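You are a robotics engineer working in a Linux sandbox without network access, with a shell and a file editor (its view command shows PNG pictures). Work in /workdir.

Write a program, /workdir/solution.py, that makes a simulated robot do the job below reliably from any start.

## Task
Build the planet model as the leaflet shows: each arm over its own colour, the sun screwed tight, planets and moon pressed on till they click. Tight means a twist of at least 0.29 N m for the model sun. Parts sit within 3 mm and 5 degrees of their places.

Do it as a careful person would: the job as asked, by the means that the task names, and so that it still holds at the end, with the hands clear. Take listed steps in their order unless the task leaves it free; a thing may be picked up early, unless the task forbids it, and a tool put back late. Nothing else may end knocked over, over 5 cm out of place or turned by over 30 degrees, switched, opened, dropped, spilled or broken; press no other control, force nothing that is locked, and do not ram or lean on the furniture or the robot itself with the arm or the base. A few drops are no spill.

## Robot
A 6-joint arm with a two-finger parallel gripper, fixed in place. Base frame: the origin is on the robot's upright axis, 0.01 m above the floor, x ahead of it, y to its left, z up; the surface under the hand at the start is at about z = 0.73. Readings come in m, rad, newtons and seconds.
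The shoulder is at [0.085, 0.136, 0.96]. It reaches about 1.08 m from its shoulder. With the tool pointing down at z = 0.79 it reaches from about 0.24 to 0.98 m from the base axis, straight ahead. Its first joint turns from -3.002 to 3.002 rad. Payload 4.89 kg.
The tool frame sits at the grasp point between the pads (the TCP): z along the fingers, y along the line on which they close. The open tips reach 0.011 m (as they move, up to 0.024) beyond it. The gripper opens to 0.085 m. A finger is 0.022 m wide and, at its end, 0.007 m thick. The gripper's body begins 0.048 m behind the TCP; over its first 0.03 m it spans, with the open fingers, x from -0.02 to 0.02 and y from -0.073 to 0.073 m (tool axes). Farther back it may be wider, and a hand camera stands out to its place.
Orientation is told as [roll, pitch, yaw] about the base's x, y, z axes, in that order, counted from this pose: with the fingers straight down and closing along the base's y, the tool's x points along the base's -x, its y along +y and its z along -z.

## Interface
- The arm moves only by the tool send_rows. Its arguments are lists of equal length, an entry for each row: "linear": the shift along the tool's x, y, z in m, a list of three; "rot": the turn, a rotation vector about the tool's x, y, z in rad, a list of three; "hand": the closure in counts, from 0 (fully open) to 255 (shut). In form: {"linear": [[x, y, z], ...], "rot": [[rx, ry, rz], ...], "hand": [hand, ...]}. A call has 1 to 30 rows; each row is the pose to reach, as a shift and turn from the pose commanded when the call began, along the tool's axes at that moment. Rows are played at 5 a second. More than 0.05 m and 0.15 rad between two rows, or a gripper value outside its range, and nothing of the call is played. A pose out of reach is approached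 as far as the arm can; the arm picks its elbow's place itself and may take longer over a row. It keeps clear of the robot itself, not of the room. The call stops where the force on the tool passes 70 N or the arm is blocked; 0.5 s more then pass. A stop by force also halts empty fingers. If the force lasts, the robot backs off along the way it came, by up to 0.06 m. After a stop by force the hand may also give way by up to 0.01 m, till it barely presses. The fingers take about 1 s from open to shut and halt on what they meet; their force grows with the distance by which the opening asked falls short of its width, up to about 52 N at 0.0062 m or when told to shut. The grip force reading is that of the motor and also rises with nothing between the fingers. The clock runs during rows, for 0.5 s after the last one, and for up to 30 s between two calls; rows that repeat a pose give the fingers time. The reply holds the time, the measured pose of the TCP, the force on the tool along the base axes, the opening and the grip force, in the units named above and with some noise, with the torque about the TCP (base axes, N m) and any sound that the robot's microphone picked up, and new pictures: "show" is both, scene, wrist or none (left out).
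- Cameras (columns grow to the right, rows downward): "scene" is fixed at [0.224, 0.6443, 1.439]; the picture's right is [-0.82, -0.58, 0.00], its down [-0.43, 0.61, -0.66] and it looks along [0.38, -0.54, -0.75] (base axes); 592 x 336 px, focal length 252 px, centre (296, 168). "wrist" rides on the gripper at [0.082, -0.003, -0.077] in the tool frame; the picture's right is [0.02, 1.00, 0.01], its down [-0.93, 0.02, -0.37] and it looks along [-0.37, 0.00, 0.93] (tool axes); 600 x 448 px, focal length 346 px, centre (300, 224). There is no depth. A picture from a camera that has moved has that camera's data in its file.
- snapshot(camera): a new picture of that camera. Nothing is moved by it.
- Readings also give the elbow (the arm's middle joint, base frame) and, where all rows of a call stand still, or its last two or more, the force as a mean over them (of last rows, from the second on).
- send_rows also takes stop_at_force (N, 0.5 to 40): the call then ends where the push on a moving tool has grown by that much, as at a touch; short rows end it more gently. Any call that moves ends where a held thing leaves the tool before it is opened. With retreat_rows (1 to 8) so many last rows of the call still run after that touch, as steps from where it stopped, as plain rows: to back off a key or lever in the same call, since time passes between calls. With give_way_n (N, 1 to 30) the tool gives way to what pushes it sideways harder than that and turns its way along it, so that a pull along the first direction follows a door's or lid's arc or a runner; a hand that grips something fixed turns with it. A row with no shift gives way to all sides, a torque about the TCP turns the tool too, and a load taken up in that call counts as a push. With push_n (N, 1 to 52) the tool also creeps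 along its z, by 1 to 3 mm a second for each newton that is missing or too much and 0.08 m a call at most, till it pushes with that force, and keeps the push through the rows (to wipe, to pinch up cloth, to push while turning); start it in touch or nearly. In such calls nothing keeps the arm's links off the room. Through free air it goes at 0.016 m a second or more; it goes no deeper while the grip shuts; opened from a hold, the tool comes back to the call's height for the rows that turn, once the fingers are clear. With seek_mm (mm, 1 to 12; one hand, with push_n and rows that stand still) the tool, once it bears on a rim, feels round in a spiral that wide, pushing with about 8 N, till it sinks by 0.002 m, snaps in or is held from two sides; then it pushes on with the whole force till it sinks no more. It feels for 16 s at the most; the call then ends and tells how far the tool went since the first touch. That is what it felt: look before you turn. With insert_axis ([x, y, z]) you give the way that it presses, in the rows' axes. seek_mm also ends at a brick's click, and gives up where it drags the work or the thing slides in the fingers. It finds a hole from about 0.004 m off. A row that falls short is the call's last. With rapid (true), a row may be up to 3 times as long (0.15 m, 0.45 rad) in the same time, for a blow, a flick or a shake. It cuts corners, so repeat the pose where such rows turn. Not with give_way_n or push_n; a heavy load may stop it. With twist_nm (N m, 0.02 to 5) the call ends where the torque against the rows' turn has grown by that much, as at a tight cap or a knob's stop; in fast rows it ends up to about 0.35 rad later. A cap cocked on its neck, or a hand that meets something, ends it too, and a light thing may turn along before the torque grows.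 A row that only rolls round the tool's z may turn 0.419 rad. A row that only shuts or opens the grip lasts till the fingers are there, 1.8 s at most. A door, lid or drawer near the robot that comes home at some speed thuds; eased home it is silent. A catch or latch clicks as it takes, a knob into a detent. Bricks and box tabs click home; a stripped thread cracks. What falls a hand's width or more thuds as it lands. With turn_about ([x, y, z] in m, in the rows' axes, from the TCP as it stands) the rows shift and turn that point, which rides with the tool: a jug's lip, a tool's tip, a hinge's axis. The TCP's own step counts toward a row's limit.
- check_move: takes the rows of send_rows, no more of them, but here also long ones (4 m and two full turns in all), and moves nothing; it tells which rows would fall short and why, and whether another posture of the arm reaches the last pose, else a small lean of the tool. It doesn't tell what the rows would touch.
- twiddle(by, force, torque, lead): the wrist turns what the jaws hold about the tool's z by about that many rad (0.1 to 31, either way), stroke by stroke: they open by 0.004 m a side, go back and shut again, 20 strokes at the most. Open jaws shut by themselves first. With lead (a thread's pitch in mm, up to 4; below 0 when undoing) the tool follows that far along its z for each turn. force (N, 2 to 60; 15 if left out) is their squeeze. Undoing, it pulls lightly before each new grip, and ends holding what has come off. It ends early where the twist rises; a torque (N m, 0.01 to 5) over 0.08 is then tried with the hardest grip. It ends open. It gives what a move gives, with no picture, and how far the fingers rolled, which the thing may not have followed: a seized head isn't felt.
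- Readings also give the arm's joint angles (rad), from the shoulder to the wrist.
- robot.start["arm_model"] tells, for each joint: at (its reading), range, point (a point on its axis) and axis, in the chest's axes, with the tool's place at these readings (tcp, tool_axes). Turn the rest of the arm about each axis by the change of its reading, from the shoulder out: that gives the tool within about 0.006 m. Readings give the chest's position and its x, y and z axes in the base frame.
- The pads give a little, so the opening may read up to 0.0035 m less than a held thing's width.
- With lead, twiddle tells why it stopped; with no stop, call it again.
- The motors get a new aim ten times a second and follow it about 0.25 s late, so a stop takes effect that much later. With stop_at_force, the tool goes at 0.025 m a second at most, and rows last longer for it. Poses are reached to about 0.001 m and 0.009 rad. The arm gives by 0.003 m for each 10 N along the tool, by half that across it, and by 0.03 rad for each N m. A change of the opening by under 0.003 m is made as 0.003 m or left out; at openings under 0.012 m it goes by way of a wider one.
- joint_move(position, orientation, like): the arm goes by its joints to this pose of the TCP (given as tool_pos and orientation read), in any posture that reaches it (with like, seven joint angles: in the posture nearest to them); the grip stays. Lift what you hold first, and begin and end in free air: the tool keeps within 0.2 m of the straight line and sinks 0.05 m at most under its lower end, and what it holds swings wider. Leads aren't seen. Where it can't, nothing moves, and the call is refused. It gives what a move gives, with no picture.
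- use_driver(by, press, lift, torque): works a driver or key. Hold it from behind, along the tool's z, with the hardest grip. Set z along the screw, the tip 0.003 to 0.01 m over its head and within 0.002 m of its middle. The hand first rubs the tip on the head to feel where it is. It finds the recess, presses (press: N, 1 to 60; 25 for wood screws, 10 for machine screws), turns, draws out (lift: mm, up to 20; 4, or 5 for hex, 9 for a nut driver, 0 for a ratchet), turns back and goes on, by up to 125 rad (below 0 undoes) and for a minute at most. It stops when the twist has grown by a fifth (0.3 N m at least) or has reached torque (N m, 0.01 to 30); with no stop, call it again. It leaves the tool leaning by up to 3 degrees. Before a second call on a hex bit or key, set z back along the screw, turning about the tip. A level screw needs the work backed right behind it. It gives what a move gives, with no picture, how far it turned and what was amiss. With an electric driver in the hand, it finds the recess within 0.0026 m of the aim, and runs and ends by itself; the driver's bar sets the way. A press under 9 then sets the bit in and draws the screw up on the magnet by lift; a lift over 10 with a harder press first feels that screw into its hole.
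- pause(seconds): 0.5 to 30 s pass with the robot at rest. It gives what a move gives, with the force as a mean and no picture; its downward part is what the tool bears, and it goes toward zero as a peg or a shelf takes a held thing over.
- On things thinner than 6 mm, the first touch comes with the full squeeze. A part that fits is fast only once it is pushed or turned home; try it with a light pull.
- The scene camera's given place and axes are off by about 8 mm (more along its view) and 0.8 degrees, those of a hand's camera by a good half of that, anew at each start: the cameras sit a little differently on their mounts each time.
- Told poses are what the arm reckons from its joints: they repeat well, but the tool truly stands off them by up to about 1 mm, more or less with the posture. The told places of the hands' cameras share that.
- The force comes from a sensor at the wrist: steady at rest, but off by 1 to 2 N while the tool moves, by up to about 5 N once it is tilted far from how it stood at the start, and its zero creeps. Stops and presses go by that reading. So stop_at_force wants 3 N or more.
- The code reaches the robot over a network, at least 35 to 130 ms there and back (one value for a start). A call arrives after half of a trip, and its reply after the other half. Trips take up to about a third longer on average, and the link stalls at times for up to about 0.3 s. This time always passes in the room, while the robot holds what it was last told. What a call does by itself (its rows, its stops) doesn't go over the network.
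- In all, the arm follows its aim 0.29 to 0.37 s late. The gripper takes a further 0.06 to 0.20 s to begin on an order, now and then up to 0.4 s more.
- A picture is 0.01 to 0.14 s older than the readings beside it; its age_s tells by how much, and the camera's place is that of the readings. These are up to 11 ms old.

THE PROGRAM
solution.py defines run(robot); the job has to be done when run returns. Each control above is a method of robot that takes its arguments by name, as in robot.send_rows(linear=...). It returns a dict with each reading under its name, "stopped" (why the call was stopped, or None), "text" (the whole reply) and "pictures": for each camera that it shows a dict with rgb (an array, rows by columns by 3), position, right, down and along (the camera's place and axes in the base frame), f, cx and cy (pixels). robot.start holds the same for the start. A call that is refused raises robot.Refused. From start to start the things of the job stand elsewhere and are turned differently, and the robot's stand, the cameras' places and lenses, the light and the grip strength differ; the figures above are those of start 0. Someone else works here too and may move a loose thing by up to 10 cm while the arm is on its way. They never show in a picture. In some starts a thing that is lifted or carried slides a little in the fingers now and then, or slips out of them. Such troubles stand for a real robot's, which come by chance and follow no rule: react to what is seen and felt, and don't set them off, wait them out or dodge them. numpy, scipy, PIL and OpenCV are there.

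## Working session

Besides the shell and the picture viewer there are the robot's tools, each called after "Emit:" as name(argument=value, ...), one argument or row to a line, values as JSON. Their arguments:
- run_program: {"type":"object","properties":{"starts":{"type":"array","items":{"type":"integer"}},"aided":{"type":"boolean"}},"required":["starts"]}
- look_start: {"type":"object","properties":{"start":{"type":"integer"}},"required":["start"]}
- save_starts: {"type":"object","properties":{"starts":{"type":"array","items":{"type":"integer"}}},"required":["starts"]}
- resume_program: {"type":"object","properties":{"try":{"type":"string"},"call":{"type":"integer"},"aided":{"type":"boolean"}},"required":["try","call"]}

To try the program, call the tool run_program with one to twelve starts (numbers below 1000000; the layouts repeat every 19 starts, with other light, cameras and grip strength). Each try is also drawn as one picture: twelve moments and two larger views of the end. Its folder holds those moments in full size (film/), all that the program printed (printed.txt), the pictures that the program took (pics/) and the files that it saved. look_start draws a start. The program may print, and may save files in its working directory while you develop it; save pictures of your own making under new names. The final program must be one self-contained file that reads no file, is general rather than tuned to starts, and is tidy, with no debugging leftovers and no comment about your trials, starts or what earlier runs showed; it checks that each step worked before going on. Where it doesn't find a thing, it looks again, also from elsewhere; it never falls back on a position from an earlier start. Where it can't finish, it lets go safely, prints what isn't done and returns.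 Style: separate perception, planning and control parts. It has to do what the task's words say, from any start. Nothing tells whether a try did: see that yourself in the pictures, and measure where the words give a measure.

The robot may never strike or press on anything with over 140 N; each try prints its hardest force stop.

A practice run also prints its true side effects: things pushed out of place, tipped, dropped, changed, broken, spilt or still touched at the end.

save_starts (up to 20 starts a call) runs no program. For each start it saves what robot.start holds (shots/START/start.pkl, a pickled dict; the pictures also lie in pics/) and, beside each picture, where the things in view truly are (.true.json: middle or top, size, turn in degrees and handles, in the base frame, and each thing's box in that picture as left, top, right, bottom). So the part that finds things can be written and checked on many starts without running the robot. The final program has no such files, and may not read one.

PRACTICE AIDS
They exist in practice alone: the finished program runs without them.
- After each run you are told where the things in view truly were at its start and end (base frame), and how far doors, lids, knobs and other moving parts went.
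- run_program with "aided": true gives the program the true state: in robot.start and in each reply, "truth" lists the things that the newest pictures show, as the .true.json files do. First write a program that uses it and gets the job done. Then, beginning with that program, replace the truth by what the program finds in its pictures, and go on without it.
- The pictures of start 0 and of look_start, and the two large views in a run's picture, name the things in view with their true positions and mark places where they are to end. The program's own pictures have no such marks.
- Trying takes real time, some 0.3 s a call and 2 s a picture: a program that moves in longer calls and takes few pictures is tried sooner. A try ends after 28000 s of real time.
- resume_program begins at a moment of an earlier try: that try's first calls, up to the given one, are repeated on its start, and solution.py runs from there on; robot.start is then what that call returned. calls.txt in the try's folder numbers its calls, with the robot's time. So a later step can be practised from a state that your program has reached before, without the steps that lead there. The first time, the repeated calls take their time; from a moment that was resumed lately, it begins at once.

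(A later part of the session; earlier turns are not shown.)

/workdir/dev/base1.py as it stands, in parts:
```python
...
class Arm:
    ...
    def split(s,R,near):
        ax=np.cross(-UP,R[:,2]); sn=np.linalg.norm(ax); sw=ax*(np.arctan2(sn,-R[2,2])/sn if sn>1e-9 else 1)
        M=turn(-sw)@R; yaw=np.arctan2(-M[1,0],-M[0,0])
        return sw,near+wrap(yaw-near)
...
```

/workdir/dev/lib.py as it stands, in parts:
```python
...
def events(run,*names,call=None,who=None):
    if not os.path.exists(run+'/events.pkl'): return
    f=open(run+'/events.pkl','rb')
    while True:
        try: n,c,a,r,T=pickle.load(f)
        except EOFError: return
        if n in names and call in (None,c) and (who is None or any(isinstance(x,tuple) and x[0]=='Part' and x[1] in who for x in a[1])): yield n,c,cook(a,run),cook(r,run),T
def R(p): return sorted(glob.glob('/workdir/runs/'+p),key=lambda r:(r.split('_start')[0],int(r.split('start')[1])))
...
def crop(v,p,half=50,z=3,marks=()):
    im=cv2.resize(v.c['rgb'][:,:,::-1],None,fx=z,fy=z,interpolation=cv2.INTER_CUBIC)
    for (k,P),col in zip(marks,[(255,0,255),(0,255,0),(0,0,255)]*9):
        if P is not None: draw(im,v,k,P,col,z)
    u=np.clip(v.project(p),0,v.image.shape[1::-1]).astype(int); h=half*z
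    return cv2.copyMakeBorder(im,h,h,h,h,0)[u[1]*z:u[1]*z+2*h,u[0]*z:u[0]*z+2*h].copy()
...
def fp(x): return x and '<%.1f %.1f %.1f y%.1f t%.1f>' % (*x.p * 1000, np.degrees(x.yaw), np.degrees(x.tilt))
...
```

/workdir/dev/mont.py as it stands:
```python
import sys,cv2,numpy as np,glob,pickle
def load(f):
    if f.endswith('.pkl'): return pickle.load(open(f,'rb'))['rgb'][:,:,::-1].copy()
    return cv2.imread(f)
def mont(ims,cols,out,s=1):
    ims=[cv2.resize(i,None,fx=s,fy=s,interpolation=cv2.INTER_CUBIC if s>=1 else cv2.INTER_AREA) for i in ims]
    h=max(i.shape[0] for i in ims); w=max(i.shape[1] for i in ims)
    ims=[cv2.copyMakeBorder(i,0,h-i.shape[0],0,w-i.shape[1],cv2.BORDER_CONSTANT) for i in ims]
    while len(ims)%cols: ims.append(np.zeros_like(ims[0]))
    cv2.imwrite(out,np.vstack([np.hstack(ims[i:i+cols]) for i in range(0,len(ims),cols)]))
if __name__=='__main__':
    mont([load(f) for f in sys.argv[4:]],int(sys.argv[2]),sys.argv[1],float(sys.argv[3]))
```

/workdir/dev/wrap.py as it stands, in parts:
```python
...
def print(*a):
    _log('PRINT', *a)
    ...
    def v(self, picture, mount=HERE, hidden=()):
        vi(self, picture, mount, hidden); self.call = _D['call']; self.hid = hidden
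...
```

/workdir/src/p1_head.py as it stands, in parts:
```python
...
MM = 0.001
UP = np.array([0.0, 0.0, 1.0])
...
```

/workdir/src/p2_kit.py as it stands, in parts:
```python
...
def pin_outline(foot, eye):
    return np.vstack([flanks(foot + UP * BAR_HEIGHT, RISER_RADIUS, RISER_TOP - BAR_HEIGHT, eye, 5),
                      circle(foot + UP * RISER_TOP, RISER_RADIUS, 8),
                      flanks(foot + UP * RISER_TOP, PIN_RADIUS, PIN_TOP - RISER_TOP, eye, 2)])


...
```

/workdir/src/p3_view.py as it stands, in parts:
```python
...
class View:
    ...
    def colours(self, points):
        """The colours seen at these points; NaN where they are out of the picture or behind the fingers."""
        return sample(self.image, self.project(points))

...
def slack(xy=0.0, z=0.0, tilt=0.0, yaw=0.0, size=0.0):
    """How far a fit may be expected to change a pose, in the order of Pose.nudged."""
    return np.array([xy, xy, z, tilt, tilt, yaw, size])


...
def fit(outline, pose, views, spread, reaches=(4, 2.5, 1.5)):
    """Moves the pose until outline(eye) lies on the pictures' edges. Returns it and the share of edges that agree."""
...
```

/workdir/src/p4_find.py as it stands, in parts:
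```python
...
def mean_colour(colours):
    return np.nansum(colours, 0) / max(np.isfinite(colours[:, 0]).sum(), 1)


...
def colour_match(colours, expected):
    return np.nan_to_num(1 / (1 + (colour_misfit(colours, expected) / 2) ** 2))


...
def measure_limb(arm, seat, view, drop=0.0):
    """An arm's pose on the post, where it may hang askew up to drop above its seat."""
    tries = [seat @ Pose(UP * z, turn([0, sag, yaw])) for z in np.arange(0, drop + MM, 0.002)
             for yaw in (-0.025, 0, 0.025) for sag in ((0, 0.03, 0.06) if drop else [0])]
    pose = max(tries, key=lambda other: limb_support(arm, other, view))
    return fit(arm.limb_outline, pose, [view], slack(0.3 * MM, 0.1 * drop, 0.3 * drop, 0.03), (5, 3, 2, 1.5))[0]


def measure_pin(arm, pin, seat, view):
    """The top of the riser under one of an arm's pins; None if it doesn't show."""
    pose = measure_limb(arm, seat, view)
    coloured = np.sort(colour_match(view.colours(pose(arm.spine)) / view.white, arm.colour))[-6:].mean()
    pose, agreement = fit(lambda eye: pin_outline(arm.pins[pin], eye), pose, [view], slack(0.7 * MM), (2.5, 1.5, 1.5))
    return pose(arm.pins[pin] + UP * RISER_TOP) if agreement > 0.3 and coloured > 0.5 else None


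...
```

Emit:
run_program(
  starts=[22,23,27,28,29,30],
  aided=true,
)

```text
start 22: the program ran to its end; ended at 4496 s after 2220 calls; force stops 0; side effects: none; picture: runs/026_start22/film.png
truly, at the start (base frame, m): planet stand middle [0.604, 0.196, 0.82], turned 144.0 degrees; planet arm middle [0.797, 0.544, 0.759], turned 97.0 degrees; planet arm middle [0.676, 0.546, 0.759], turned -83.0 degrees; planet arm middle [0.749, 0.525, 0.759], turned -71.0 degrees; planet arm middle [0.624, 0.548, 0.759], turned -80.0 degrees; planet arm middle [0.581, 0.514, 0.759], turned 96.0 degrees; planet arm middle [0.581, -0.069, 0.759], turned 1.0 degrees; planet arm middle [0.475, 0.556, 0.756], turned 128.0 degrees; planet arm middle [0.735, 0.04, 0.759], turned -65.0 degrees; brass sleeve middle [0.6, 0.401, 0.753], turned 113.0 degrees; planet neptune middle [0.886, -0.198, 0.758], turned -109.0 degrees; planet uranus middle [0.715, -0.218, 0.758], turned 4.0 degrees; planet saturn middle [0.721, -0.123, 0.761], turned -157.0 degrees; planet jupiter middle [0.582, 0.047, 0.764], turned -126.0 degrees; planet mars middle [0.651, -0.125, 0.754], turned -87.0 degrees; planet earth middle [0.892, 0.196, 0.747], turned 133.0 degrees
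truly, at the end (base frame, m): planet stand middle [0.607, 0.196, 0.82], turned 144.0 degrees; planet arm middle [0.62, 0.109, 0.784], turned -81.0 degrees; planet arm middle [0.529, 0.185, 0.796], turned -171.0 degrees; planet arm middle [0.647, 0.251, 0.808], turned 54.0 degrees; planet arm middle [0.574, 0.151, 0.819], turned -126.0 degrees; planet arm middle [0.643, 0.17, 0.831], turned -36.0 degrees; planet arm middle [0.585, 0.227, 0.843], turned 144.0 degrees; planet arm middle [0.634, 0.2, 0.855], turned 8.0 degrees; planet arm middle [0.604, 0.216, 0.866], turned 98.0 degrees; planet neptune middle [0.635, 0.012, 0.805], turned -116.0 degrees; planet uranus middle [0.442, 0.171, 0.817], turned -65.0 degrees; planet saturn middle [0.625, -0.074, 0.761], turned 77.0 degrees; planet jupiter middle [0.535, 0.098, 0.846], turned -133.0 degrees; planet mars middle [0.687, 0.138, 0.848], turned -78.0 degrees; planet earth middle [0.541, 0.245, 0.862], turned 142.0 degrees; model sun middle [0.607, 0.196, 0.904], turned 48.0 degrees

start 23: the program ran to its end; ended at 5239 s after 2601 calls; force stops 0; side effects: pl neptune is still touched; picture: runs/026_start23/film.png
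truly, at the start (base frame, m): planet stand middle [0.657, -0.242, 0.824], turned -148.0 degrees; planet arm middle [0.965, -0.096, 0.762], turned 47.0 degrees; planet arm middle [1.049, -0.126, 0.762], turned 59.0 degrees; planet arm middle [1.011, -0.111, 0.762], turned 49.0 degrees; planet arm middle [0.937, -0.046, 0.762], turned 47.0 degrees; planet arm middle [0.902, 0.051, 0.762], turned 152.0 degrees; planet arm middle [0.502, -0.439, 0.762], turned -97.0 degrees; planet arm middle [0.837, 0.025, 0.762], turned -174.0 degrees; planet arm middle [0.483, -0.325, 0.762], turned -166.0 degrees; brass sleeve middle [0.834, -0.115, 0.757], turned -43.0 degrees; planet neptune middle [0.636, -0.581, 0.761], turned -110.0 degrees; planet uranus middle [0.407, -0.63, 0.752], turned 127.0 degrees; planet saturn middle [0.541, -0.587, 0.764], turned -32.0 degrees; planet jupiter middle [0.629, -0.433, 0.767], turned 8.0 degrees; planet mars middle [0.401, -0.566, 0.758], turned 36.0 degrees; planet earth middle [0.741, -0.467, 0.76], turned 45.0 degrees
truly, at the end (base frame, m): planet stand middle [0.658, -0.244, 0.824], turned -147.0 degrees; planet arm middle [0.641, -0.32, 0.8], turned -103.0 degrees; planet arm middle [0.622, -0.186, 0.811], turned 123.0 degrees; planet arm middle [0.621, -0.253, 0.847], turned -148.0 degrees; planet neptune middle [0.53, -0.458, 0.802], turned 177.0 degrees; planet saturn middle [0.423, -0.518, 0.764], turned -29.0 degrees; planet mars middle [0.401, -0.566, 0.758], turned 36.0 degrees; planet earth middle [0.741, -0.467, 0.76], turned 45.0 degrees; planet venus middle [0.583, -0.69, 0.759], turned -66.0 degrees; planet mercury middle [0.333, -0.52, 0.757], turned -102.0 degrees; planet kit board middle [0.734, -0.3, 0.75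], turned -131.0 degrees
] > LIMIT: raise SystemError('too long')
                           ^^^^^^^^^^^^^^^^^^^^^^^^^^^^^
SystemError: too long

start 27: the program ran to its end; ended at 4468 s after 2228 calls; force stops 0; side effects: none; picture: runs/026_start27/film.png
truly, at the start (base frame, m): planet stand middle [0.633, 0.087, 0.831], turned 98.0 degrees; planet arm middle [0.801, 0.338, 0.771], turned 89.0 degrees; planet arm middle [0.705, 0.41, 0.771], turned 88.0 degrees; planet arm middle [0.758, 0.427, 0.771], turned -105.0 degrees; planet arm middle [0.666, 0.422, 0.771], turned 79.0 degrees; planet arm middle [0.589, 0.39, 0.771], turned 79.0 degrees; planet arm middle [0.56, -0.137, 0.771], turned 109.0 degrees; planet arm middle [0.547, 0.448, 0.771], turned 110.0 degrees; planet arm middle [0.631, -0.092, 0.771], turned -158.0 degrees; brass sleeve middle [0.523, 0.221, 0.766], turned 126.0 degrees; planet neptune middle [0.8, -0.179, 0.77], turned -37.0 degrees; planet uranus middle [0.498, -0.186, 0.771], turned 132.0 degrees; planet saturn middle [0.767, -0.286, 0.772], turned 6.0 degrees; planet jupiter middle [0.579, -0.052, 0.776], turned 177.0 degrees; planet earth middle [0.835, -0.114, 0.76], turned 101.0 degrees; planet venus middle [0.698, -0.277, 0.768], turned -66.0 degrees
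truly, at the end (base frame, m): planet stand middle [0.634, 0.087, 0.831], turned 95.0 degrees; planet arm middle [0.579, 0.022, 0.796], turned -130.0 degrees; planet arm middle [0.576, 0.137, 0.808], turned 140.0 degrees; planet arm middle [0.7, 0.093, 0.819], turned 5.0 degrees; planet arm middle [0.58, 0.083, 0.831], turned -175.0 degrees; planet arm middle [0.638, 0.044, 0.842], turned -85.0 degrees; planet arm middle [0.643, 0.124, 0.854], turned 95.0 degrees; planet arm middle [0.655, 0.07, 0.865], turned -40.0 degrees; planet arm middle [0.647, 0.102, 0.877], turned 50.0 degrees; brass sleeve middle [0.634, 0.087, 0.883], turned 95.0 degrees; planet neptune middle [0.516, -0.051, 0.816], turned -66.0 degrees; planet uranus middle [0.51, 0.193, 0.828], turned 152.0 degrees; planet saturn middle [0.776, 0.099, 0.842], turned -5.0 degrees; planet jupiter middle [0.587, -0.051, 0.774], turned 152.0 degrees; planet mars middle [0.642, -0.01, 0.859], turned 141.0 degrees; planet earth middle [0.628, 0.168, 0.872], turned 143.0 degrees

start 28: the program ran to its end; ended at 3417 s after 1582 calls; force stops 0; side effects: none; picture: runs/026_start28/film.png
truly, at the start (base frame, m): planet stand middle [0.669, 0.156, 0.815], turned -118.0 degrees; planet arm middle [0.863, 0.484, 0.756], turned 102.0 degrees; planet arm middle [0.773, 0.497, 0.756], turned 79.0 degrees; planet arm middle [0.824, 0.501, 0.756], turned 94.0 degrees; planet arm middle [0.71, 0.495, 0.756], turned 100.0 degrees; planet arm middle [0.588, 0.592, 0.756], turned -141.0 degrees; planet arm middle [0.661, -0.035, 0.756], turned -66.0 degrees; planet arm middle [0.63, 0.482, 0.756], turned -3.0 degrees; planet arm middle [0.601, -0.062, 0.756], turned 126.0 degrees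; brass sleeve middle [0.688, 0.343, 0.75], turned -71.0 degrees; planet neptune middle [0.814, -0.115, 0.753], turned -66.0 degrees; planet uranus middle [0.653, -0.222, 0.755], turned -28.0 degrees; planet saturn middle [0.834, -0.235, 0.749], turned -167.0 degrees; planet jupiter middle [0.738, 0.008, 0.76], turned -148.0 degrees; planet mars middle [0.773, -0.088, 0.751], turned -50.0 degrees; planet venus middle [0.716, -0.246, 0.744], turned 39.0 degrees
truly, at the end (base frame, m): planet stand middle [0.696, 0.14, 0.815], turned -122.0 degrees; planet arm middle [0.78, 0.16, 0.78], turned 13.0 degrees; planet arm middle [0.714, 0.066, 0.792], turned -77.0 degrees; planet arm middle [0.64, 0.175, 0.803], turned 148.0 degrees; planet arm middle [0.742, 0.111, 0.815], turned -32.0 degrees; planet arm middle [0.719, 0.178, 0.826], turned 58.0 degrees; planet arm middle [0.668, 0.116, 0.838], turned -122.0 degrees; planet arm middle [0.69, 0.166, 0.849], turned 103.0 degrees; planet arm middle [0.678, 0.136, 0.86], turned -167.0 degrees; brass sleeve middle [0.696, 0.141, 0.867], turned -32.0 degrees; planet neptune middle [0.873, 0.182, 0.8], turned -68.0 degrees; planet uranus middle [0.734, -0.018, 0.812], turned -28.0 degrees; planet saturn middle [0.576, 0.214, 0.826], turned -166.0 degrees; planet jupiter middle [0.699, 0.314, 0.76], turned -130.0 degrees; planet mars middle [0.748, 0.223, 0.843], turned -52.0 degrees; planet earth middle [0.654, 0.072, 0.856], turned -167.0 degrees

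start 29: the program ran to its end; ended at 3487 s after 1651 calls; force stops 0; side effects: none; picture: runs/026_start29/film.png
truly, at the start (base frame, m): planet stand middle [0.593, 0.198, 0.811], turned 141.0 degrees; planet arm middle [0.871, 0.519, 0.753], turned 63.0 degrees; planet arm middle [0.73, 0.441, 0.753], turned 87.0 degrees; planet arm middle [0.789, 0.426, 0.753], turned 106.0 degrees; planet arm middle [0.637, 0.528, 0.753], turned -174.0 degrees; planet arm middle [0.639, 0.444, 0.753], turned 166.0 degrees; planet arm middle [0.677, 0.007, 0.753], turned 14.0 degrees; planet arm middle [0.552, 0.456, 0.753], turned 41.0 degrees; planet arm middle [0.552, -0.08, 0.753], turned -9.0 degrees; brass sleeve middle [0.51, 0.349, 0.739], turned 171.0 degrees; planet neptune middle [0.744, -0.271, 0.752], turned -94.0 degrees; planet uranus middle [0.786, -0.27, 0.752], turned -79.0 degrees; planet saturn middle [0.66, -0.297, 0.745], turned -71.0 degrees; planet jupiter middle [0.557, 0.007, 0.757], turned -120.0 degrees; planet mars middle [0.602, -0.225, 0.748], turned -94.0 degrees; planet earth middle [0.755, 0.116, 0.75], turned 81.0 degrees
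truly, at the end (base frame, m): planet stand middle [0.593, 0.196, 0.811], turned 134.0 degrees; planet arm middle [0.591, 0.112, 0.777], turned -91.0 degrees; planet arm middle [0.519, 0.198, 0.788], turned 179.0 degrees; planet arm middle [0.64, 0.241, 0.799], turned 44.0 degrees; planet arm middle [0.555, 0.159, 0.811], turned -136.0 degrees; planet arm middle [0.623, 0.165, 0.822], turned -46.0 degrees; planet arm middle [0.578, 0.229, 0.833], turned 133.0 degrees; planet arm middle [0.62, 0.196, 0.844], turned -2.0 degrees; planet arm middle [0.594, 0.215, 0.855], turned 88.0 degrees; brass sleeve middle [0.593, 0.196, 0.861], turned 133.0 degrees; planet neptune middle [0.589, 0.018, 0.797], turned -95.0 degrees; planet uranus middle [0.434, 0.2, 0.808], turned -80.0 degrees; planet saturn middle [0.694, 0.292, 0.822], turned -77.0 degrees; planet jupiter middle [0.509, 0.116, 0.836], turned -57.0 degrees; planet mars middle [0.659, 0.127, 0.838], turned -66.0 degrees; planet earth middle [0.539, 0.253, 0.851], turned 35.0 degrees

start 30: the program ran to its end; ended at 5026 s after 2601 calls; force stops 0; side effects: none; picture: runs/026_start30/film.png
truly, at the start (base frame, m): planet stand middle [0.667, 0.239, 0.815], turned -42.0 degrees; planet arm middle [0.826, 0.572, 0.755], turned -72.0 degrees; planet arm middle [0.698, 0.529, 0.755], turned 86.0 degrees; planet arm middle [0.756, 0.541, 0.755], turned 87.0 degrees; planet arm middle [0.646, 0.522, 0.755], turned 93.0 degrees; planet arm middle [0.576, 0.521, 0.755], turned -93.0 degrees; planet arm middle [0.611, -0.026, 0.755], turned -144.0 degrees; planet arm middle [0.466, 0.538, 0.746], turned 88.0 degrees; planet arm middle [0.549, 0.032, 0.755], turned 106.0 degrees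; brass sleeve middle [0.515, 0.362, 0.749], turned 163.0 degrees; planet neptune middle [0.768, -0.127, 0.754], turned 5.0 degrees; planet uranus middle [0.738, -0.178, 0.754], turned -50.0 degrees; planet saturn middle [0.591, -0.117, 0.757], turned 111.0 degrees; planet jupiter middle [0.641, 0.082, 0.759], turned -2.0 degrees; planet mars middle [0.783, -0.183, 0.75], turned -123.0 degrees; planet earth middle [0.826, 0.331, 0.752], turned 97.0 degrees
truly, at the end (base frame, m): planet stand middle [0.667, 0.245, 0.815], turned -56.0 degrees; planet arm middle [0.684, 0.331, 0.78], turned 79.0 degrees; planet arm middle [0.743, 0.23, 0.791], turned -11.0 degrees; planet arm middle [0.611, 0.208, 0.803], turned -146.0 degrees; planet arm middle [0.713, 0.276, 0.815], turned 33.0 degrees; planet arm middle [0.642, 0.283, 0.826], turned 123.0 degrees; planet arm middle [0.677, 0.209, 0.838], turned -57.0 degrees; planet arm middle [0.641, 0.251, 0.849], turned 168.0 degrees; planet arm middle [0.663, 0.226, 0.861], turned -102.0 degrees; brass sleeve middle [0.667, 0.245, 0.867], turned 123.0 degrees; planet neptune middle [0.768, -0.128, 0.754], turned 5.0 degrees; planet uranus middle [0.738, -0.179, 0.754], turned -50.0 degrees; planet saturn middle [0.608, -0.201, 0.756], turned -84.0 degrees; planet jupiter middle [0.768, 0.311, 0.841], turned -128.0 degrees; planet earth middle [0.826, 0.331, 0.752], turned 97.0 degrees; planet mercury middle [0.66, -0.129, 0.749], turned 29.0 degrees
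] > LIMIT: raise SystemError('too long')
                           ^^^^^^^^^^^^^^^^^^^^^^^^^^^^^
SystemError: too long
```

```bash
cd /workdir; cat > dev/pr.sh <<'EOF'
#!/bin/bash
for r in /workdir/runs/$1; do echo "== $(basename $r) $(tail -1 $r/log.txt | cut -c1-12)"; grep -h "PRINT\|DROP\|tighten\|Error" $r/log.txt | cut -c1-110 | awk '{c=$1; $1="";$2=""; sub("PRINT ",""); if($0==p){n++}else{if(NR>1)printf "%s; ",(n>1?" x" n:""); printf "%s%s",c,$0;n=1}; p=$0} END{print (n>1?" x" n:"")}' | sed 's/  / /g'; done
EOF
chmod +x dev/pr.sh; dev/pr.sh '026*'
```

```text
== 026_start22 2220 4496.4 
107 DROP cannot flip blue arm x2; 272 DROP cannot flip red arm x2; 391 DROP cannot flip yellow arm; 555 DROP flipped sun <662.9 -58.8 768.3 y-0.3 t74.4>; 685 sun: it is nowhere to be seen; 835 tighten () -> 0.4; 888 DROP flipped Saturn <662.9 -59.3 770.1 y-59.9 t106.2>; 1018 Saturn: it is nowhere to be seen x6; 1969 DROP flipped Uranus <677.1 -69.3 766.1 y0.2 t74.7>; 1988 DROP flipped Uranus <676.8 -69.6 757.7 y0.1 t149.2>; 2194 DROP cannot flip Mars; 2220 Not fitted: Saturn.
== 026_start23 
59 DROP cannot flip blue arm x2; 286 DROP cannot flip green arm; 376 DROP cannot flip yellow arm; 490 DROP cannot flip sleeve; 609 DROP flipped sun <448.1 -515.4 771.4 y0.9 t74.7>; 634 DROP flipped sun <447.6 -514.6 772.8 y9.5 t12.1>; 800 tighten () -> 0.4; 849 DROP flipped Saturn <455.8 -505.1 772.2 y-60.2 t106.2>; 1106 Saturn: it is nowhere to be seen x3; 1905 Saturn: it isn't where it seemed to be; 2043 Saturn: it is nowhere to be seen x2; 2557 DROP flipped Neptune <657.7 -458.4 760.6 y-0.1 t74.6>; 2585 DROP flipped Neptune <529.6 -458.0 760.5 y0.2 t149.2>; if > LIMIT: raise SystemError('too long'); SystemError: long
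== 026_start27 2228 4467.7 
133 DROP cannot flip teal arm; 363 DROP cannot flip sleeve; 473 DROP flipped sun <554.4 -240.3 779.6 y0.0 t74.3>; 574 tighten () -> 0.43; 603 DROP flipped Jupiter <586.8 -52.2 776.1 y0.2 t74.3>; 636 DROP flipped Jupiter <586.1 -51.9 775.8 y12.1 t145.2>; 711 Jupiter: it doesn't click; 787 Jupiter: its hole doesn't find the pin x4; 1073 Jupiter: it doesn't click; 1102 DROP flipped Saturn <578.0 -241.6 780.8 y-0.1 t106.0>; 1184 Saturn: it isn't where it seemed to be; 1423 DROP flipped Neptune <751.6 -71.4 769.8 y0.2 t74.4>; 1447 DROP flipped Neptune <751.6 -70.7 770.5 y-0.1 t148.7>; 1817 Mercury: it is nowhere to be seen; 1929 Mercury: its hole doesn't find the pin; 1983 Mercury: its pin isn't where it was x4; 2117 DROP flipped Earth <750.5 -82.6 768.1 y25.9 t74.5>; 2138 DROP flipped Earth <751.2 -82.7 770.9 y-125.8 t145.6>; 2228 Not fitted: Jupiter, Mercury.
== 026_start28 1582 3416.5 
210 green arm: it slipped out of the fingers; 280 green arm: the fingers met something on the way down x2; 363 DROP cannot flip sleeve; 468 DROP flipped sun <662.7 -143.5 762.9 y0.2 t74.7>; 487 DROP flipped sun <662.6 -131.1 762.3 y56.2 t84.4>; 563 sun: its hole doesn't find the pin; 657 tighten () -> 0.35; 680 DROP flipped Jupiter <810.3 48.9 759.3 y-0.5 t74.5>; 738 Jupiter: it doesn't click x2; 817 Jupiter: it slipped out of the fingers; 926 Jupiter: its pin isn't where it was x2; 1059 Jupiter: it doesn't click; 1080 Saturn: the fingers met something on the way down; 1212 DROP cannot flip moon x2; 1251 DROP cannot flip Mercury; 1353 Venus: its pin isn't where it was x6; 1545 DROP cannot flip Mars x2; 1582 Not fitted: Jupiter, Venus.
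== 026_start29 1651 3487.2 
164 DROP cannot flip green arm; 254 DROP cannot flip yellow arm; 364 DROP cannot flip sleeve; 466 DROP flipped sun <578.8 -122.0 760.0 y-0.2 t74.6>; 569 tighten () -> 0.34; 577 sun: it doesn't show in its place; 728 tighten () -> 0.38; 753 DROP flipped Jupiter <582.9 -40.1 755.1 y30.4 t74.6>; 773 DROP flipped Jupiter <582.8 -40.1 755.5 y50.9 t125.4>; 830 Jupiter: it slipped out of the fingers; 908 Jupiter: its pin isn't where it was; 1155 Mercury: its pin isn't where it was x6; 1318 DROP flipped Venus <622.5 -169.8 749.7 y0.0 t74.4>; 1337 DROP flipped Venus <621.9 -170.4 747.8 y0.2 t149.0>; 1500 Venus: it is nowhere to be seen; 1651 Not fitted: Mercury.
== 026_start30 
84 DROP cannot flip teal arm; 183 DROP cannot flip brown arm; 336 DROP flipped green arm <656.3 -68.3 778.3 y150.2 t89.6>; 430 DROP cannot flip yellow arm x2; 590 DROP flipped sun <643.4 -56.8 763.4 y0.1 t74.7>; 612 DROP flipped sun <643.2 -45.1 762.4 y55.6 t84.3>; 688 sun: its hole doesn't find the pin x2; 883 tighten () -> 0.46; 914 DROP flipped Jupiter <629.1 -34.7 759.0 y-120.1 t74.4>; 1014 Jupiter: it doesn't click; 1068 moon: it has been moved; 1116 DROP flipped Saturn <606.0 -168.8 765.2 y-0.2 t106.1>; 1370 Saturn: it is nowhere to be seen x6; if > LIMIT: raise SystemError('too long'); SystemError: long
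```

```bash
cd /workdir && cat dev/lg.sh; grep -h "track_stand" runs/026_start29/log.txt | cut -c1-170 | awk '{print $1,$9,$10,$11,$12,$13,$14,$16,$17,$18,$20}' | tail -42; grep -h "track_stand" runs/026_start27/log.txt | awk '{print $1,$9,$10,$11,$12,$13,$14,$16,$17,$18,$20}' | tail -16
```

```text
#!/bin/bash
# lg.sh RUN FROM TO [width]
grep -v "route\|refresh (\|locate ((" /workdir/runs/$1/log.txt | awk -v a=$2 -v b=$3 '$1>=a && $1<=b' | sed 's/stopped in row \([0-9]*\): \(.\{28\}\)[^[]*\[.stopped[^,]*/STOP\1 \2 /; s/stop_at_force/saf/' | cut -c1-${4:-200}
370 v370) -> <591.2 197.6 739.0 y6.6 TRUE@370 [0.592, 0.198, y142.0
441 v441) -> <591.1 198.0 739.0 y6.6 TRUE@441 [0.592, 0.198, y142.0
447 v447) -> <591.4 197.8 739.0 y6.7 TRUE@447 [0.592, 0.198, y142.0
488 v488) -> <591.2 198.1 739.0 y6.6 TRUE@488 [0.592, 0.198, y142.0
573 v573) -> <593.1 196.5 739.0 y6.1 TRUE@573 [0.594, 0.196, y141.0
575 v575) -> <593.5 196.2 739.0 y6.1 TRUE@575 [0.594, 0.196, y141.0
577 v577) -> <593.8 196.7 739.0 y6.2 TRUE@577 [0.594, 0.196, y141.0
579 v579) -> <593.3 196.5 739.0 y6.1 TRUE@579 [0.594, 0.196, y141.0
581 v581) -> <593.6 196.3 739.0 y6.1 TRUE@581 [0.594, 0.196, y141.0
583 v583) -> <593.6 196.7 739.0 y6.2 TRUE@583 [0.594, 0.196, y141.0
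681 v681) -> <593.3 196.8 739.0 y6.1 TRUE@681 [0.594, 0.196, y141.0
732 v732) -> None TRUE@732 [0.594, 0.196, y134.0 t0 z[0.739, 
908 v908) -> None TRUE@908 [0.594, 0.196, y134.0 t0 z[0.739, 
916 v916) -> None TRUE@916 [0.594, 0.196, y134.0 t0 z[0.739, 
933 v933) -> <593.1 196.4 739.0 y-1.2 TRUE@933 [0.594, 0.196, y134.0
940 v940) -> None TRUE@940 [0.593, 0.196, y134.0 t0 z[0.739, 
1045 v1045) -> <592.5 196.6 739.0 y-1.3 TRUE@1045 [0.593, 0.196, y134.0
1053 v1053) -> <592.5 196.1 739.0 y-1.2 TRUE@1053 [0.593, 0.196, y134.0
1082 v1082) -> <593.0 195.8 739.0 y-1.4 TRUE@1082 [0.593, 0.196, y134.0
1088 v1088) -> <592.7 195.9 739.0 y-1.5 TRUE@1088 [0.593, 0.196, y134.0
1104 v1104) -> <593.7 196.6 739.0 y-1.6 TRUE@1104 [0.593, 0.196, y134.0
1111 v1111) -> <593.2 196.2 739.0 y-1.5 TRUE@1111 [0.593, 0.196, y134.0
1129 v1129) -> <592.5 196.1 739.0 y-1.3 TRUE@1129 [0.593, 0.196, y134.0
1136 v1136) -> <592.5 195.9 739.0 y-1.3 TRUE@1136 [0.593, 0.196, y134.0
1155 v1155) -> <592.8 196.0 739.0 y-1.3 TRUE@1155 [0.593, 0.196, y134.0
1163 v1163) -> <592.7 196.1 739.0 y-1.3 TRUE@1163 [0.593, 0.196, y134.0
1181 v1181) -> <592.9 196.0 739.0 y-1.3 TRUE@1181 [0.593, 0.196, y134.0
1189 v1189) -> <592.7 196.3 739.0 y-1.3 TRUE@1189 [0.593, 0.196, y134.0
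1207 v1207) -> <592.9 196.0 739.0 y-1.3 TRUE@1207 [0.593, 0.196, y134.0
1215 v1215) -> <592.9 196.0 739.0 y-1.3 TRUE@1215 [0.593, 0.196, y134.0
1233 v1233) -> <592.9 196.2 739.0 y-1.3 TRUE@1233 [0.593, 0.196, y134.0
1241 v1241) -> <593.1 196.0 739.0 y-1.3 TRUE@1241 [0.593, 0.196, y134.0
1259 v1259) -> <592.6 196.0 739.0 y-1.3 TRUE@1259 [0.593, 0.196, y134.0
1267 v1267) -> <592.8 196.2 739.0 y-1.3 TRUE@1267 [0.593, 0.196, y134.0
1285 v1285) -> None TRUE@1285 [0.593, 0.196, y134.0 t0 z[0.739, 
1293 v1293) -> <593.1 196.4 739.0 y-1.3 TRUE@1293 [0.593, 0.196, y134.0
1596 v1596) -> <592.7 196.1 739.0 y-1.3 TRUE@1596 [0.593, 0.196, y134.0
1602 v1602) -> <592.5 196.3 739.0 y-1.2 TRUE@1602 [0.593, 0.196, y134.0
1621 v1621) -> <592.9 196.0 739.0 y-1.3 TRUE@1621 [0.593, 0.196, y134.0
1628 v1628) -> <592.6 196.0 739.0 y-1.3 TRUE@1628 [0.593, 0.196, y134.0
1644 v1644) -> <593.0 196.5 739.0 y-1.3 TRUE@1644 [0.593, 0.196, y134.0
1650 v1650) -> <592.8 196.1 739.0 y-1.3 TRUE@1650 [0.593, 0.196, y134.0
1894 v1894) -> <634.0 86.6 757.2 y4.8 TRUE@1894 [0.634, 0.087, y95.0
1939 v1939) -> <634.1 86.8 757.2 y4.8 TRUE@1939 [0.634, 0.087, y95.0
1983 v1983) -> None TRUE@1983 [0.634, 0.087, y95.0 t0 z[0.757, 
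1992 v1992) -> <634.5 86.6 757.2 y4.8 TRUE@1992 [0.634, 0.087, y95.0
2009 v2009) -> None TRUE@2009 [0.634, 0.087, y95.0 t0 z[0.757, 
2018 v2018) -> <634.1 86.6 757.2 y4.8 TRUE@2018 [0.634, 0.087, y95.0
2035 v2035) -> None TRUE@2035 [0.634, 0.087, y95.0 t0 z[0.757, 
2044 v2044) -> <634.3 86.4 757.2 y4.8 TRUE@2044 [0.634, 0.087, y95.0
2061 v2061) -> None TRUE@2061 [0.634, 0.087, y95.0 t0 z[0.757, 
2070 v2070) -> <634.3 86.6 757.2 y4.8 TRUE@2070 [0.634, 0.087, y95.0
2087 v2087) -> None TRUE@2087 [0.634, 0.087, y95.0 t0 z[0.757, 
2094 v2094) -> <634.3 86.7 757.2 y4.8 TRUE@2094 [0.634, 0.087, y95.0
2198 v2198) -> <633.9 86.8 757.2 y4.8 TRUE@2198 [0.634, 0.087, y95.0
2204 v2204) -> <634.0 87.1 757.2 y4.7 TRUE@2204 [0.634, 0.087, y95.0
2221 v2221) -> <634.6 86.7 757.2 y4.7 TRUE@2221 [0.634, 0.087, y95.0
2227 v2227) -> <634.4 86.6 757.2 y4.7 TRUE@2227 [0.634, 0.087, y95.0
```

```bash
cd /workdir/dev && cat > t_pin.py <<'EOF'
from lib import *
ims=[]
for spec in sys.argv[1:]:
    rn,call=spec.split(':'); run=R(rn)[0]
    n,c,(k,pin,seat,v),r,T=next(events(run,'measure_pin',call=int(call)))
    P=measure_limb(k,seat,v); col=np.sort(colour_match(v.colours(P(k.spine))/v.white,k.colour))[-6:].mean()
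    Q,ag=fit(lambda eye: pin_outline(k.pins[pin], eye), P, [v], slack(0.7 * MM), (2.5, 1.5, 1.5))
    print(spec,k.name,fp(seat),fp(P),'col %.2f ag %.2f'%(col,ag),v.white,mean_colour(v.colours(P(k.spine)))/v.white,measure_pin(k,pin,seat,v))
    ims+=[cv2.resize(v.c['rgb'][:,:,::-1],(480,360)),crop(v,P(k.pins[pin]+UP*.015),45,4,[(k,Q)])]
mont(ims,4,'/workdir/tmp/m.png')
EOF
python t_pin.py 026_start29:1155 026_start27:1983 026_start28:1353 026_start28:926
```

```text
026_start29:1155 grey arm <592.4 196.2 842.1 y88.7 t0.3> <592.4 196.2 842.1 y87.1 t0.3> col 0.17 ag 0.48 [0.7708 0.7148 0.6358] [0.8768 0.6012 0.1893] None
026_start27:1983 grey arm <634.1 86.8 862.7 y49.8 t0.0> <634.0 86.8 862.7 y49.8 t0.0> col 0.10 ag 0.55 [0.7876 0.8288 0.7711] [1.0161 0.7931 0.2582] None
026_start28:1353 yellow arm <695.1 140.2 834.6 y-31.5 t0.8> <695.1 140.2 834.6 y-32.4 t0.8> col 0.63 ag 0.00 [0.6918 0.7975 0.8061] [0.5334 0.5314 0.4799] None
026_start28:926 orange arm <695.5 141.9 800.4 y103.7 t0.8> <695.5 142.0 800.4 y102.1 t0.8> col 0.76 ag 0.15 [0.7256 0.835  0.8439] [0.5901 0.4444 0.2173] None
```

View /workdir/tmp/m.png

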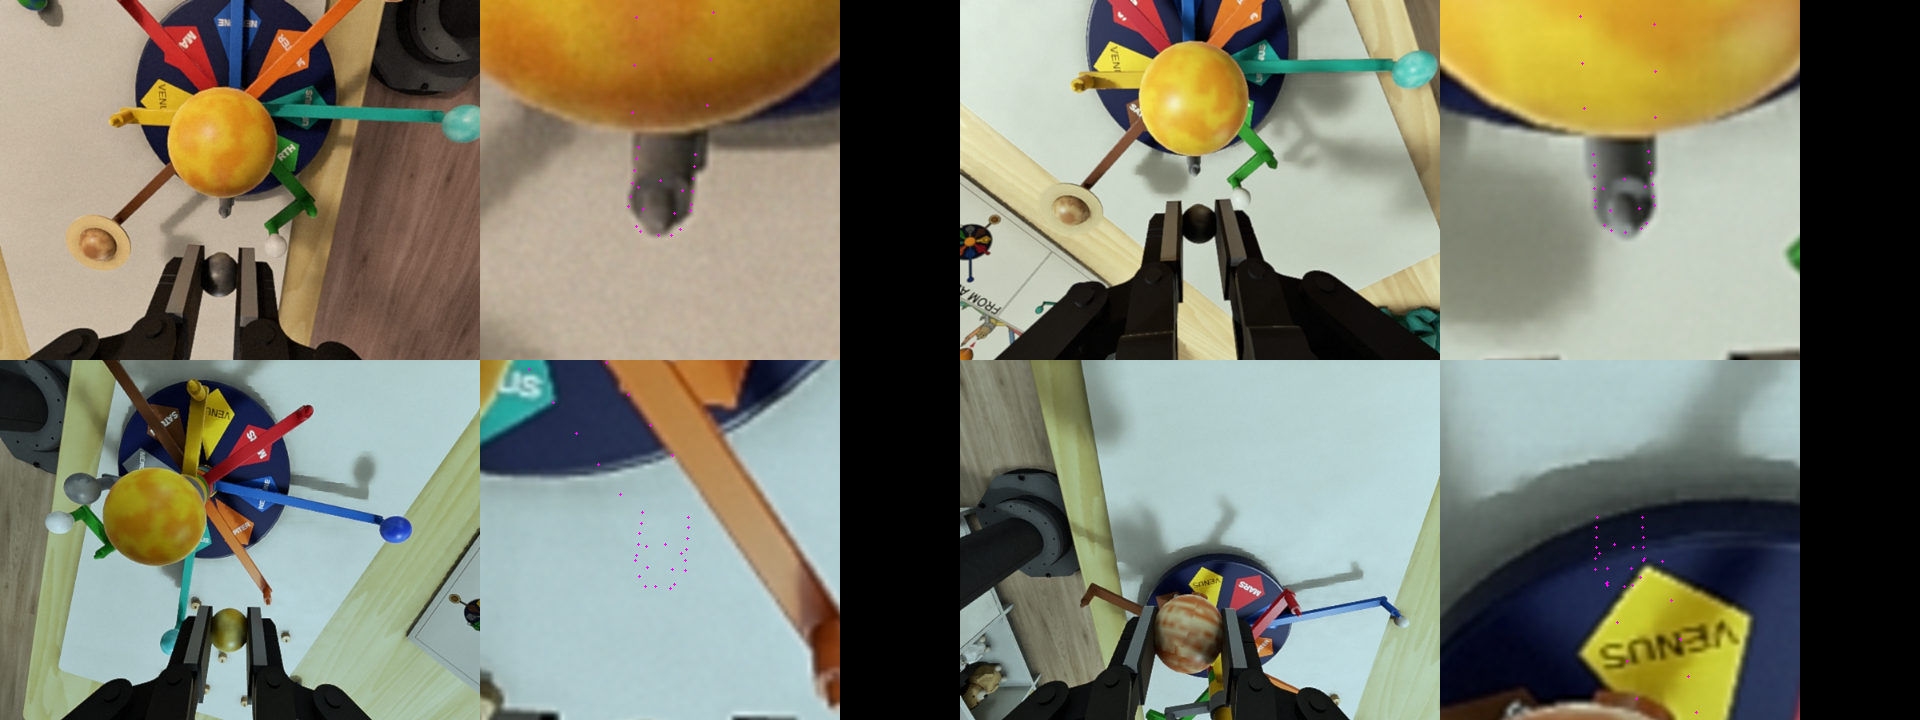

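```bash
cd /workdir && dev/lg.sh 026_start28 668 740 230 | grep -v "  \. [0-9]* [0-9]* {'show" | cut -c1-215 | tail -62
```

```text
 688 1557.0     . 10 114  [0.8056, 0.0371, 0.8147] [0.002, -0.416, 1.566] F [2.1, 2.2, 0.0] T 0.07 w 0.0476  
 689 1558.1 confirm (Jupiter <805.9 43.4 757.7 y-0.6 t89.9> v689) -> <806.0 42.8 757.7 y-0.6 t89.9>  TRUE@689 [0.807, 0.043, 0.759] y176.0 t90 z[0.735, 0.784]
 690 1560.6     . 9 114 {'saf': 5} [0.8057, 0.0367, 0.7731] [0.0, -0.417, 1.566] F [0.9, 1.9, -0.1] T 0.02 w 0.0476  
 691 1562.5     . 2 255  [0.8057, 0.0366, 0.7733] [0.0, -0.417, 1.566] F [1.1, 1.7, 0.6] T 0.02 w 0.0335  
 692 1563.6 measure_held (Jupiter <805.7 42.8 757.7 y-0.6 t89.9> <805.7 36.6 773.3 y-90.3 t156.1> v692 False) -> <805.6 40.9 757.7 y-0.6 t89.9>  TRUE@692 [0.806, 0.043, 0.758] y178.0 t90 z[0.734, 0.783]
 693 1565.1     . 4 255  [0.8051, 0.0366, 0.8157] [0.0, -0.416, 1.566] F [1.1, 1.7, -0.3] T 0.01 w 0.0335  
 693 1565.1 > set_down ( T60)
 694 1566.2     . 2 255  [0.7505, -0.0069, 0.8314] [0.0, -0.417, 1.566] F [1.1, 1.8, -0.5] T 0.03 w 0.0335  
 695 1567.2     . 1 255  [0.7502, -0.0063, 0.8614] [0.0, -0.416, 1.566] F [0.9, 1.3, -0.4] T 0.01 w 0.0335  
 696 1569.4     . 7 255  [0.6961, -0.0511, 0.8616] [0.007, 0.434, 1.567] F [-1.0, -0.5, 0.0] T 0.06 w 0.0335  
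 697 1570.5     . 2 255  [0.696, -0.0511, 0.815] [0.007, 0.436, 1.567] F [-1.3, -1.3, 0.8] T 0.09 w 0.0335  
 698 1571.6 measure_held (Jupiter <695.7 -60.0 801.7 y-0.1 t41.0> <695.9 -51.1 815.2 y-90.2 t155.0> v698 True) -> <695.8 -59.9 803.1 y-0.1 t41.0>  TRUE@698 [0.696, -0.058, 0.8] y-145.0 t41 z[0.77, 0.83]
 699 1573.1     . 4 255  [0.6957, -0.0512, 0.7769] [0.009, 0.436, 1.567] F [-1.1, -1.3, 0.5] T 0.08 w 0.0335  
 700 1574.8     . 6 255 {'saf': 3} [0.6959, -0.0511, 0.7745] [0.007, 0.436, 1.567] F [-0.6, -0.6, 1.4] T 0.08 w 0.0335 STOP5 the force on the tool change , as far along as the tool got"]
 700 1574.8 lower ( <695.9 -60.0 759.0 y-0.1 t41.1> 0.006 3 0.0015) -> 0.003351  end<695.8 -59.9 762.4 y-0.1 t41.0>
 701 1576.3     . 2 114  [0.6959, -0.0511, 0.7745] [0.007, 0.436, 1.567] F [-1.0, -0.7, 1.1] T 0.09 w 0.0468  
 702 1577.8     . 4 114  [0.6961, -0.051, 0.8168] [0.007, 0.436, 1.567] F [-1.2, -0.9, 0.2] T 0.07 w 0.0468  
 703 1580.3     . 9 114  [0.6997, -0.0869, 0.8347] [-0.002, -0.721, 1.567] F [1.9, 1.9, -0.7] T 0.11 w 0.0468  
 705 1585.7     . 18 114  [0.7456, -0.0191, 0.8341] [0.649, -0.526, 2.581] F [0.9, -0.2, -0.1] T -0.03 w 0.0468  
 707 1593.6     . 30 114  [0.672, -0.0608, 0.8266] [-0.154, -0.463, -0.131] F [-1.4, -0.6, 0.1] T 0.05 w 0.0468  
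 708 1596.1     . 9 114  [0.6498, -0.0731, 0.8241] [0.646, -0.519, -1.22] F [-1.8, -1.3, -0.4] T 0.15 w 0.0468  
 709 1597.2 identify ( Jupiter (v704 v706 v709)) -> True  0.45
 709 1597.2 orient_ball (Jupiter <691.6 -55.7 758.1 y0.0 t0.0> (v704 v706 v709) <746.9 200.3 741.3 y-88.3 t0.0>) -> (<691.6 -55.7 758.1 y-5.0 t41.0> [ 0.2517  0.6078 -0.7531])  TRUE@709 [0.692, -0.057, 0.759] y-137.
 710 1602.2     . 20 114  [0.7418, -0.0616, 0.8293] [-0.658, -0.529, -1.988] F [2.2, 0.2, 0.9] T 0.01 w 0.0468  
 711 1603.3 orient_ball (Jupiter <691.5 -55.7 758.5 y-5.0 t41.0> (v704 v706 v709 v711) <746.9 200.3 741.3 y-88.3 t0.0>) -> (<691.5 -55.7 758.5 y6.1 t44.5> [-0.6522  0.0859 -0.7531])  TRUE@711 [0.692, -0.057, 0.759] 
 712 1608.7     . 23 114  [0.6659, -0.0762, 0.822] [0.461, -0.63, -0.681] F [-0.9, -1.0, -0.5] T 0.08 w 0.0468  
 713 1609.8 orient_ball (Jupiter <691.4 -55.8 758.3 y6.1 t44.5> (v704 v706 v709 v711 v713) <746.9 200.3 741.3 y-88.3 t0.0>) -> (<691.4 -55.8 758.3 y0.0 t0.0> [ 0.6078  0.2517 -0.7531])  TRUE@713 [0.692, -0.057, 0.75
 714 1616.6     . 30 114  [0.7081, -0.0652, 0.8263] [-0.243, -0.698, -3.031] F [2.2, 1.1, 0.6] T 0.15 w 0.0468  
 715 1617.7 orient_ball (Jupiter <691.5 -55.9 758.3 y0.0 t0.0> (v704 v706 v709 v711 v713 v715) <746.9 200.3 741.3 y-88.3 t0.0>) -> (<691.5 -55.9 758.3 y0.0 t0.0> [-0.6522  0.0859 -0.7531])  TRUE@715 [0.692, -0.057, 
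 716 1624.6     . 30 114  [0.6797, -0.0609, 0.8263] [0.319, -0.339, -0.166] F [0.3, 0.7, -0.3] T -0.07 w 0.0468  
 717 1626.9     . 8 114  [0.6719, -0.0595, 0.8259] [-0.243, -0.696, 0.775] F [-0.9, -0.5, -0.9] T -0.04 w 0.0468  
 718 1628.0 orient_ball (Jupiter <691.6 -56.0 758.3 y0.0 t0.0> (v704 v706 v709 v711 v713 v715 v718) <746.9 200.3 741.3 y-88.3 t0.0>) -> (<691.6 -56.0 758.3 y0.0 t0.0> None)  TRUE@718 [0.692, -0.057, 0.759] y-137.0 t
 718 1628.0 inspect ( Jupiter) -> <691.6 -56.0 758.3 y0.0 t0.0>  TRUE@718 [0.692, -0.057, 0.759] y-137.0 t39 z[0.73, 0.788]
 718 1628.0 grasp ( Jupiter T24 0.543) -> (<0.0 0.0 16.2 y-150.0 t180.0> 0.03546 0.04746 [0. 0. 1.])  
 718 1628.0 > pick ( Jupiter (<0.0 0.0 16.2 y-150.0 t180.0> 0.03546 0.04746 [0. 0. 1.]))
 719 1629.3     . 2 114  [0.6721, -0.0597, 0.8263] [-0.245, -0.695, 0.776] F [-0.5, -0.5, -0.8] T -0.02 w 0.0468  
 720 1631.4     . 7 114  [0.6914, -0.056, 0.8166] [-0.002, 0.0, 0.519] F [-0.2, 0.4, 0.4] T -0.02 w 0.0468  
 721 1632.5 confirm (Jupiter <691.6 -56.0 758.3 y0.0 t0.0> v721) -> <690.6 -56.3 758.3 y0.0 t0.0>  TRUE@721 [0.692, -0.057, 0.759] y-137.0 t39 z[0.73, 0.788]
 722 1635.0     . 9 114 {'saf': 5} [0.6909, -0.0565, 0.7748] [-0.003, 0.0, 0.519] F [0.2, 0.2, 0.6] T -0.01 w 0.0468  
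 723 1636.9     . 2 255  [0.6908, -0.0564, 0.7751] [-0.003, 0.0, 0.519] F [-0.3, 0.6, 1.2] T -0.01 w 0.0351  
 724 1638.0 measure_held (Jupiter <690.8 -56.4 758.3 y0.0 t0.0> <690.8 -56.4 775.1 y-150.3 t179.8> v724 False) -> <690.3 -56.9 758.3 y-0.0 t0.0>  TRUE@724 [0.692, -0.057, 0.759] y-137.0 t39 z[0.73, 0.788]
 725 1639.5     . 4 255  [0.6907, -0.0563, 0.8165] [-0.003, 0.0, 0.519] F [-0.1, 0.5, -0.5] T -0.04 w 0.0351  
 726 1640.5     . 1 255  [0.6907, -0.0563, 0.8617] [-0.003, 0.0, 0.519] F [-0.1, 0.6, -0.4] T -0.05 w 0.0351  
 727 1642.8     . 4 255  [0.7684, 0.0959, 0.8992] [0.0, -0.002, 0.502] F [-0.1, 0.7, 0.1] T -0.02 w 0.0351  
 728 1644.8 measure_held (Jupiter <768.0 96.8 882.3 y-0.9 t0.2> <768.6 97.2 899.1 y-151.1 t180.0> v728 True) -> <768.1 96.7 882.7 y-0.9 t0.2>  TRUE@728 [0.77, 0.097, 0.883] y-138.0 t40 z[0.854, 0.912]
 728 1644.8 track_stand (<665.7 158.0 741.3 y14.3 t0.0> v728) -> <665.8 157.6 741.3 y14.2 t0.0>  TRUE@728 [0.667, 0.157, 0.815] y-121.0 t0 z[0.742, 0.889]
 728 1644.8 measure_pin (orange arm 0 <665.8 157.6 800.4 y-30.8 t0.0> v728) -> [0.7667 0.0965 0.8214]  TRUE@728 [0.714, 0.129, 0.815] y-31.0 t0 z[0.801, 0.829]
 729 1646.2     . 3 255  [0.7672, 0.0973, 0.8665] [0.0, 0.0, 0.504] F [-0.4, 0.6, 0.1] T -0.02 w 0.0351  
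 730 1648.7     . 12 255 {'saf': 4} [0.7675, 0.0976, 0.8613] [0.0, -0.002, 0.502] F [0.1, 0.2, 1.0] T 0.0 w 0.0351 STOP9 the force on the tool change , as far along as the tool got"]
 730 1648.7 lower ( <766.7 96.5 840.6 y-0.7 t0.0> 0.0093 4 0.001) -> 0.004211  end<767.0 97.2 844.9 y-1.0 t0.2>
 731 1650.2     . 8 255 {'saf': 6} [0.7675, 0.0976, 0.8613] [0.0, -0.002, 0.502] F [-0.1, 0.4, 0.7] T 0.0 w 0.0351 STOP5 the force on the tool change , as far along as the tool got"]
 732 1652.2     . 9 255 {'saf': 9} [0.7674, 0.0976, 0.8613] [0.0, -0.002, 0.502] F [0.2, 0.3, 0.6] T 0.0 w 0.0351 STOP7 the force on the tool change , as far along as the tool got"]
 733 1654.3     . 10 255 {'saf': 12} [0.7674, 0.0976, 0.8612] [0.0, -0.002, 0.502] F [0.1, 0.6, 1.0] T 0.0 w 0.0351 STOP8 the force on the tool change , as far along as the tool got"]
 734 1657.0     . 11 255 {'saf': 16} [0.7676, 0.0977, 0.8612] [0.0, -0.002, 0.504] F [0.4, 1.2, 1.4] T -0.01 w 0.0351 STOP10 the force on the tool change , as far along as the tool got"]
 735 1660.4     . 13 255 {'saf': 22} [0.7679, 0.0972, 0.8614] [-0.005, -0.01, 0.502] F [0.0, 0.8, 4.7] T -0.02 w 0.0351 STOP13 the force on the tool change , as far along as the tool got"]
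 736 1664.1     . 15 255 {'saf': 30} [0.7695, 0.0955, 0.8594] [-0.016, -0.022, 0.503] F [2.6, -2.8, 27.3] T -0.02 w 0.0351  
 737 1668.0     . 16 255 {'saf': 40} [0.767, 0.0978, 0.8358] [-0.011, -0.014, 0.503] F [-3.0, 2.2, 14.7] T -0.01 w 0.0351  
 738 1669.5     . 4 255  [0.7674, 0.0976, 0.8718] [-0.005, 0.0, 0.503] F [0.3, 0.0, 0.1] T -0.03 w 0.0351  
 738 1669.5 PRINT Jupiter: it doesn't click
 738 1669.5 > set_down ( T61)
 739 1670.5     . 1 255  [0.7673, 0.0976, 0.9013] [-0.005, 0.0, 0.503] F [-0.1, 0.4, -0.3] T -0.03 w 0.0351  
 740 1672.0     . 4 255  [0.6954, -0.0593, 0.9002] [0.004, -0.002, 0.511] F [0.0, 0.5, 0.1] T -0.02 w 0.0351  
```

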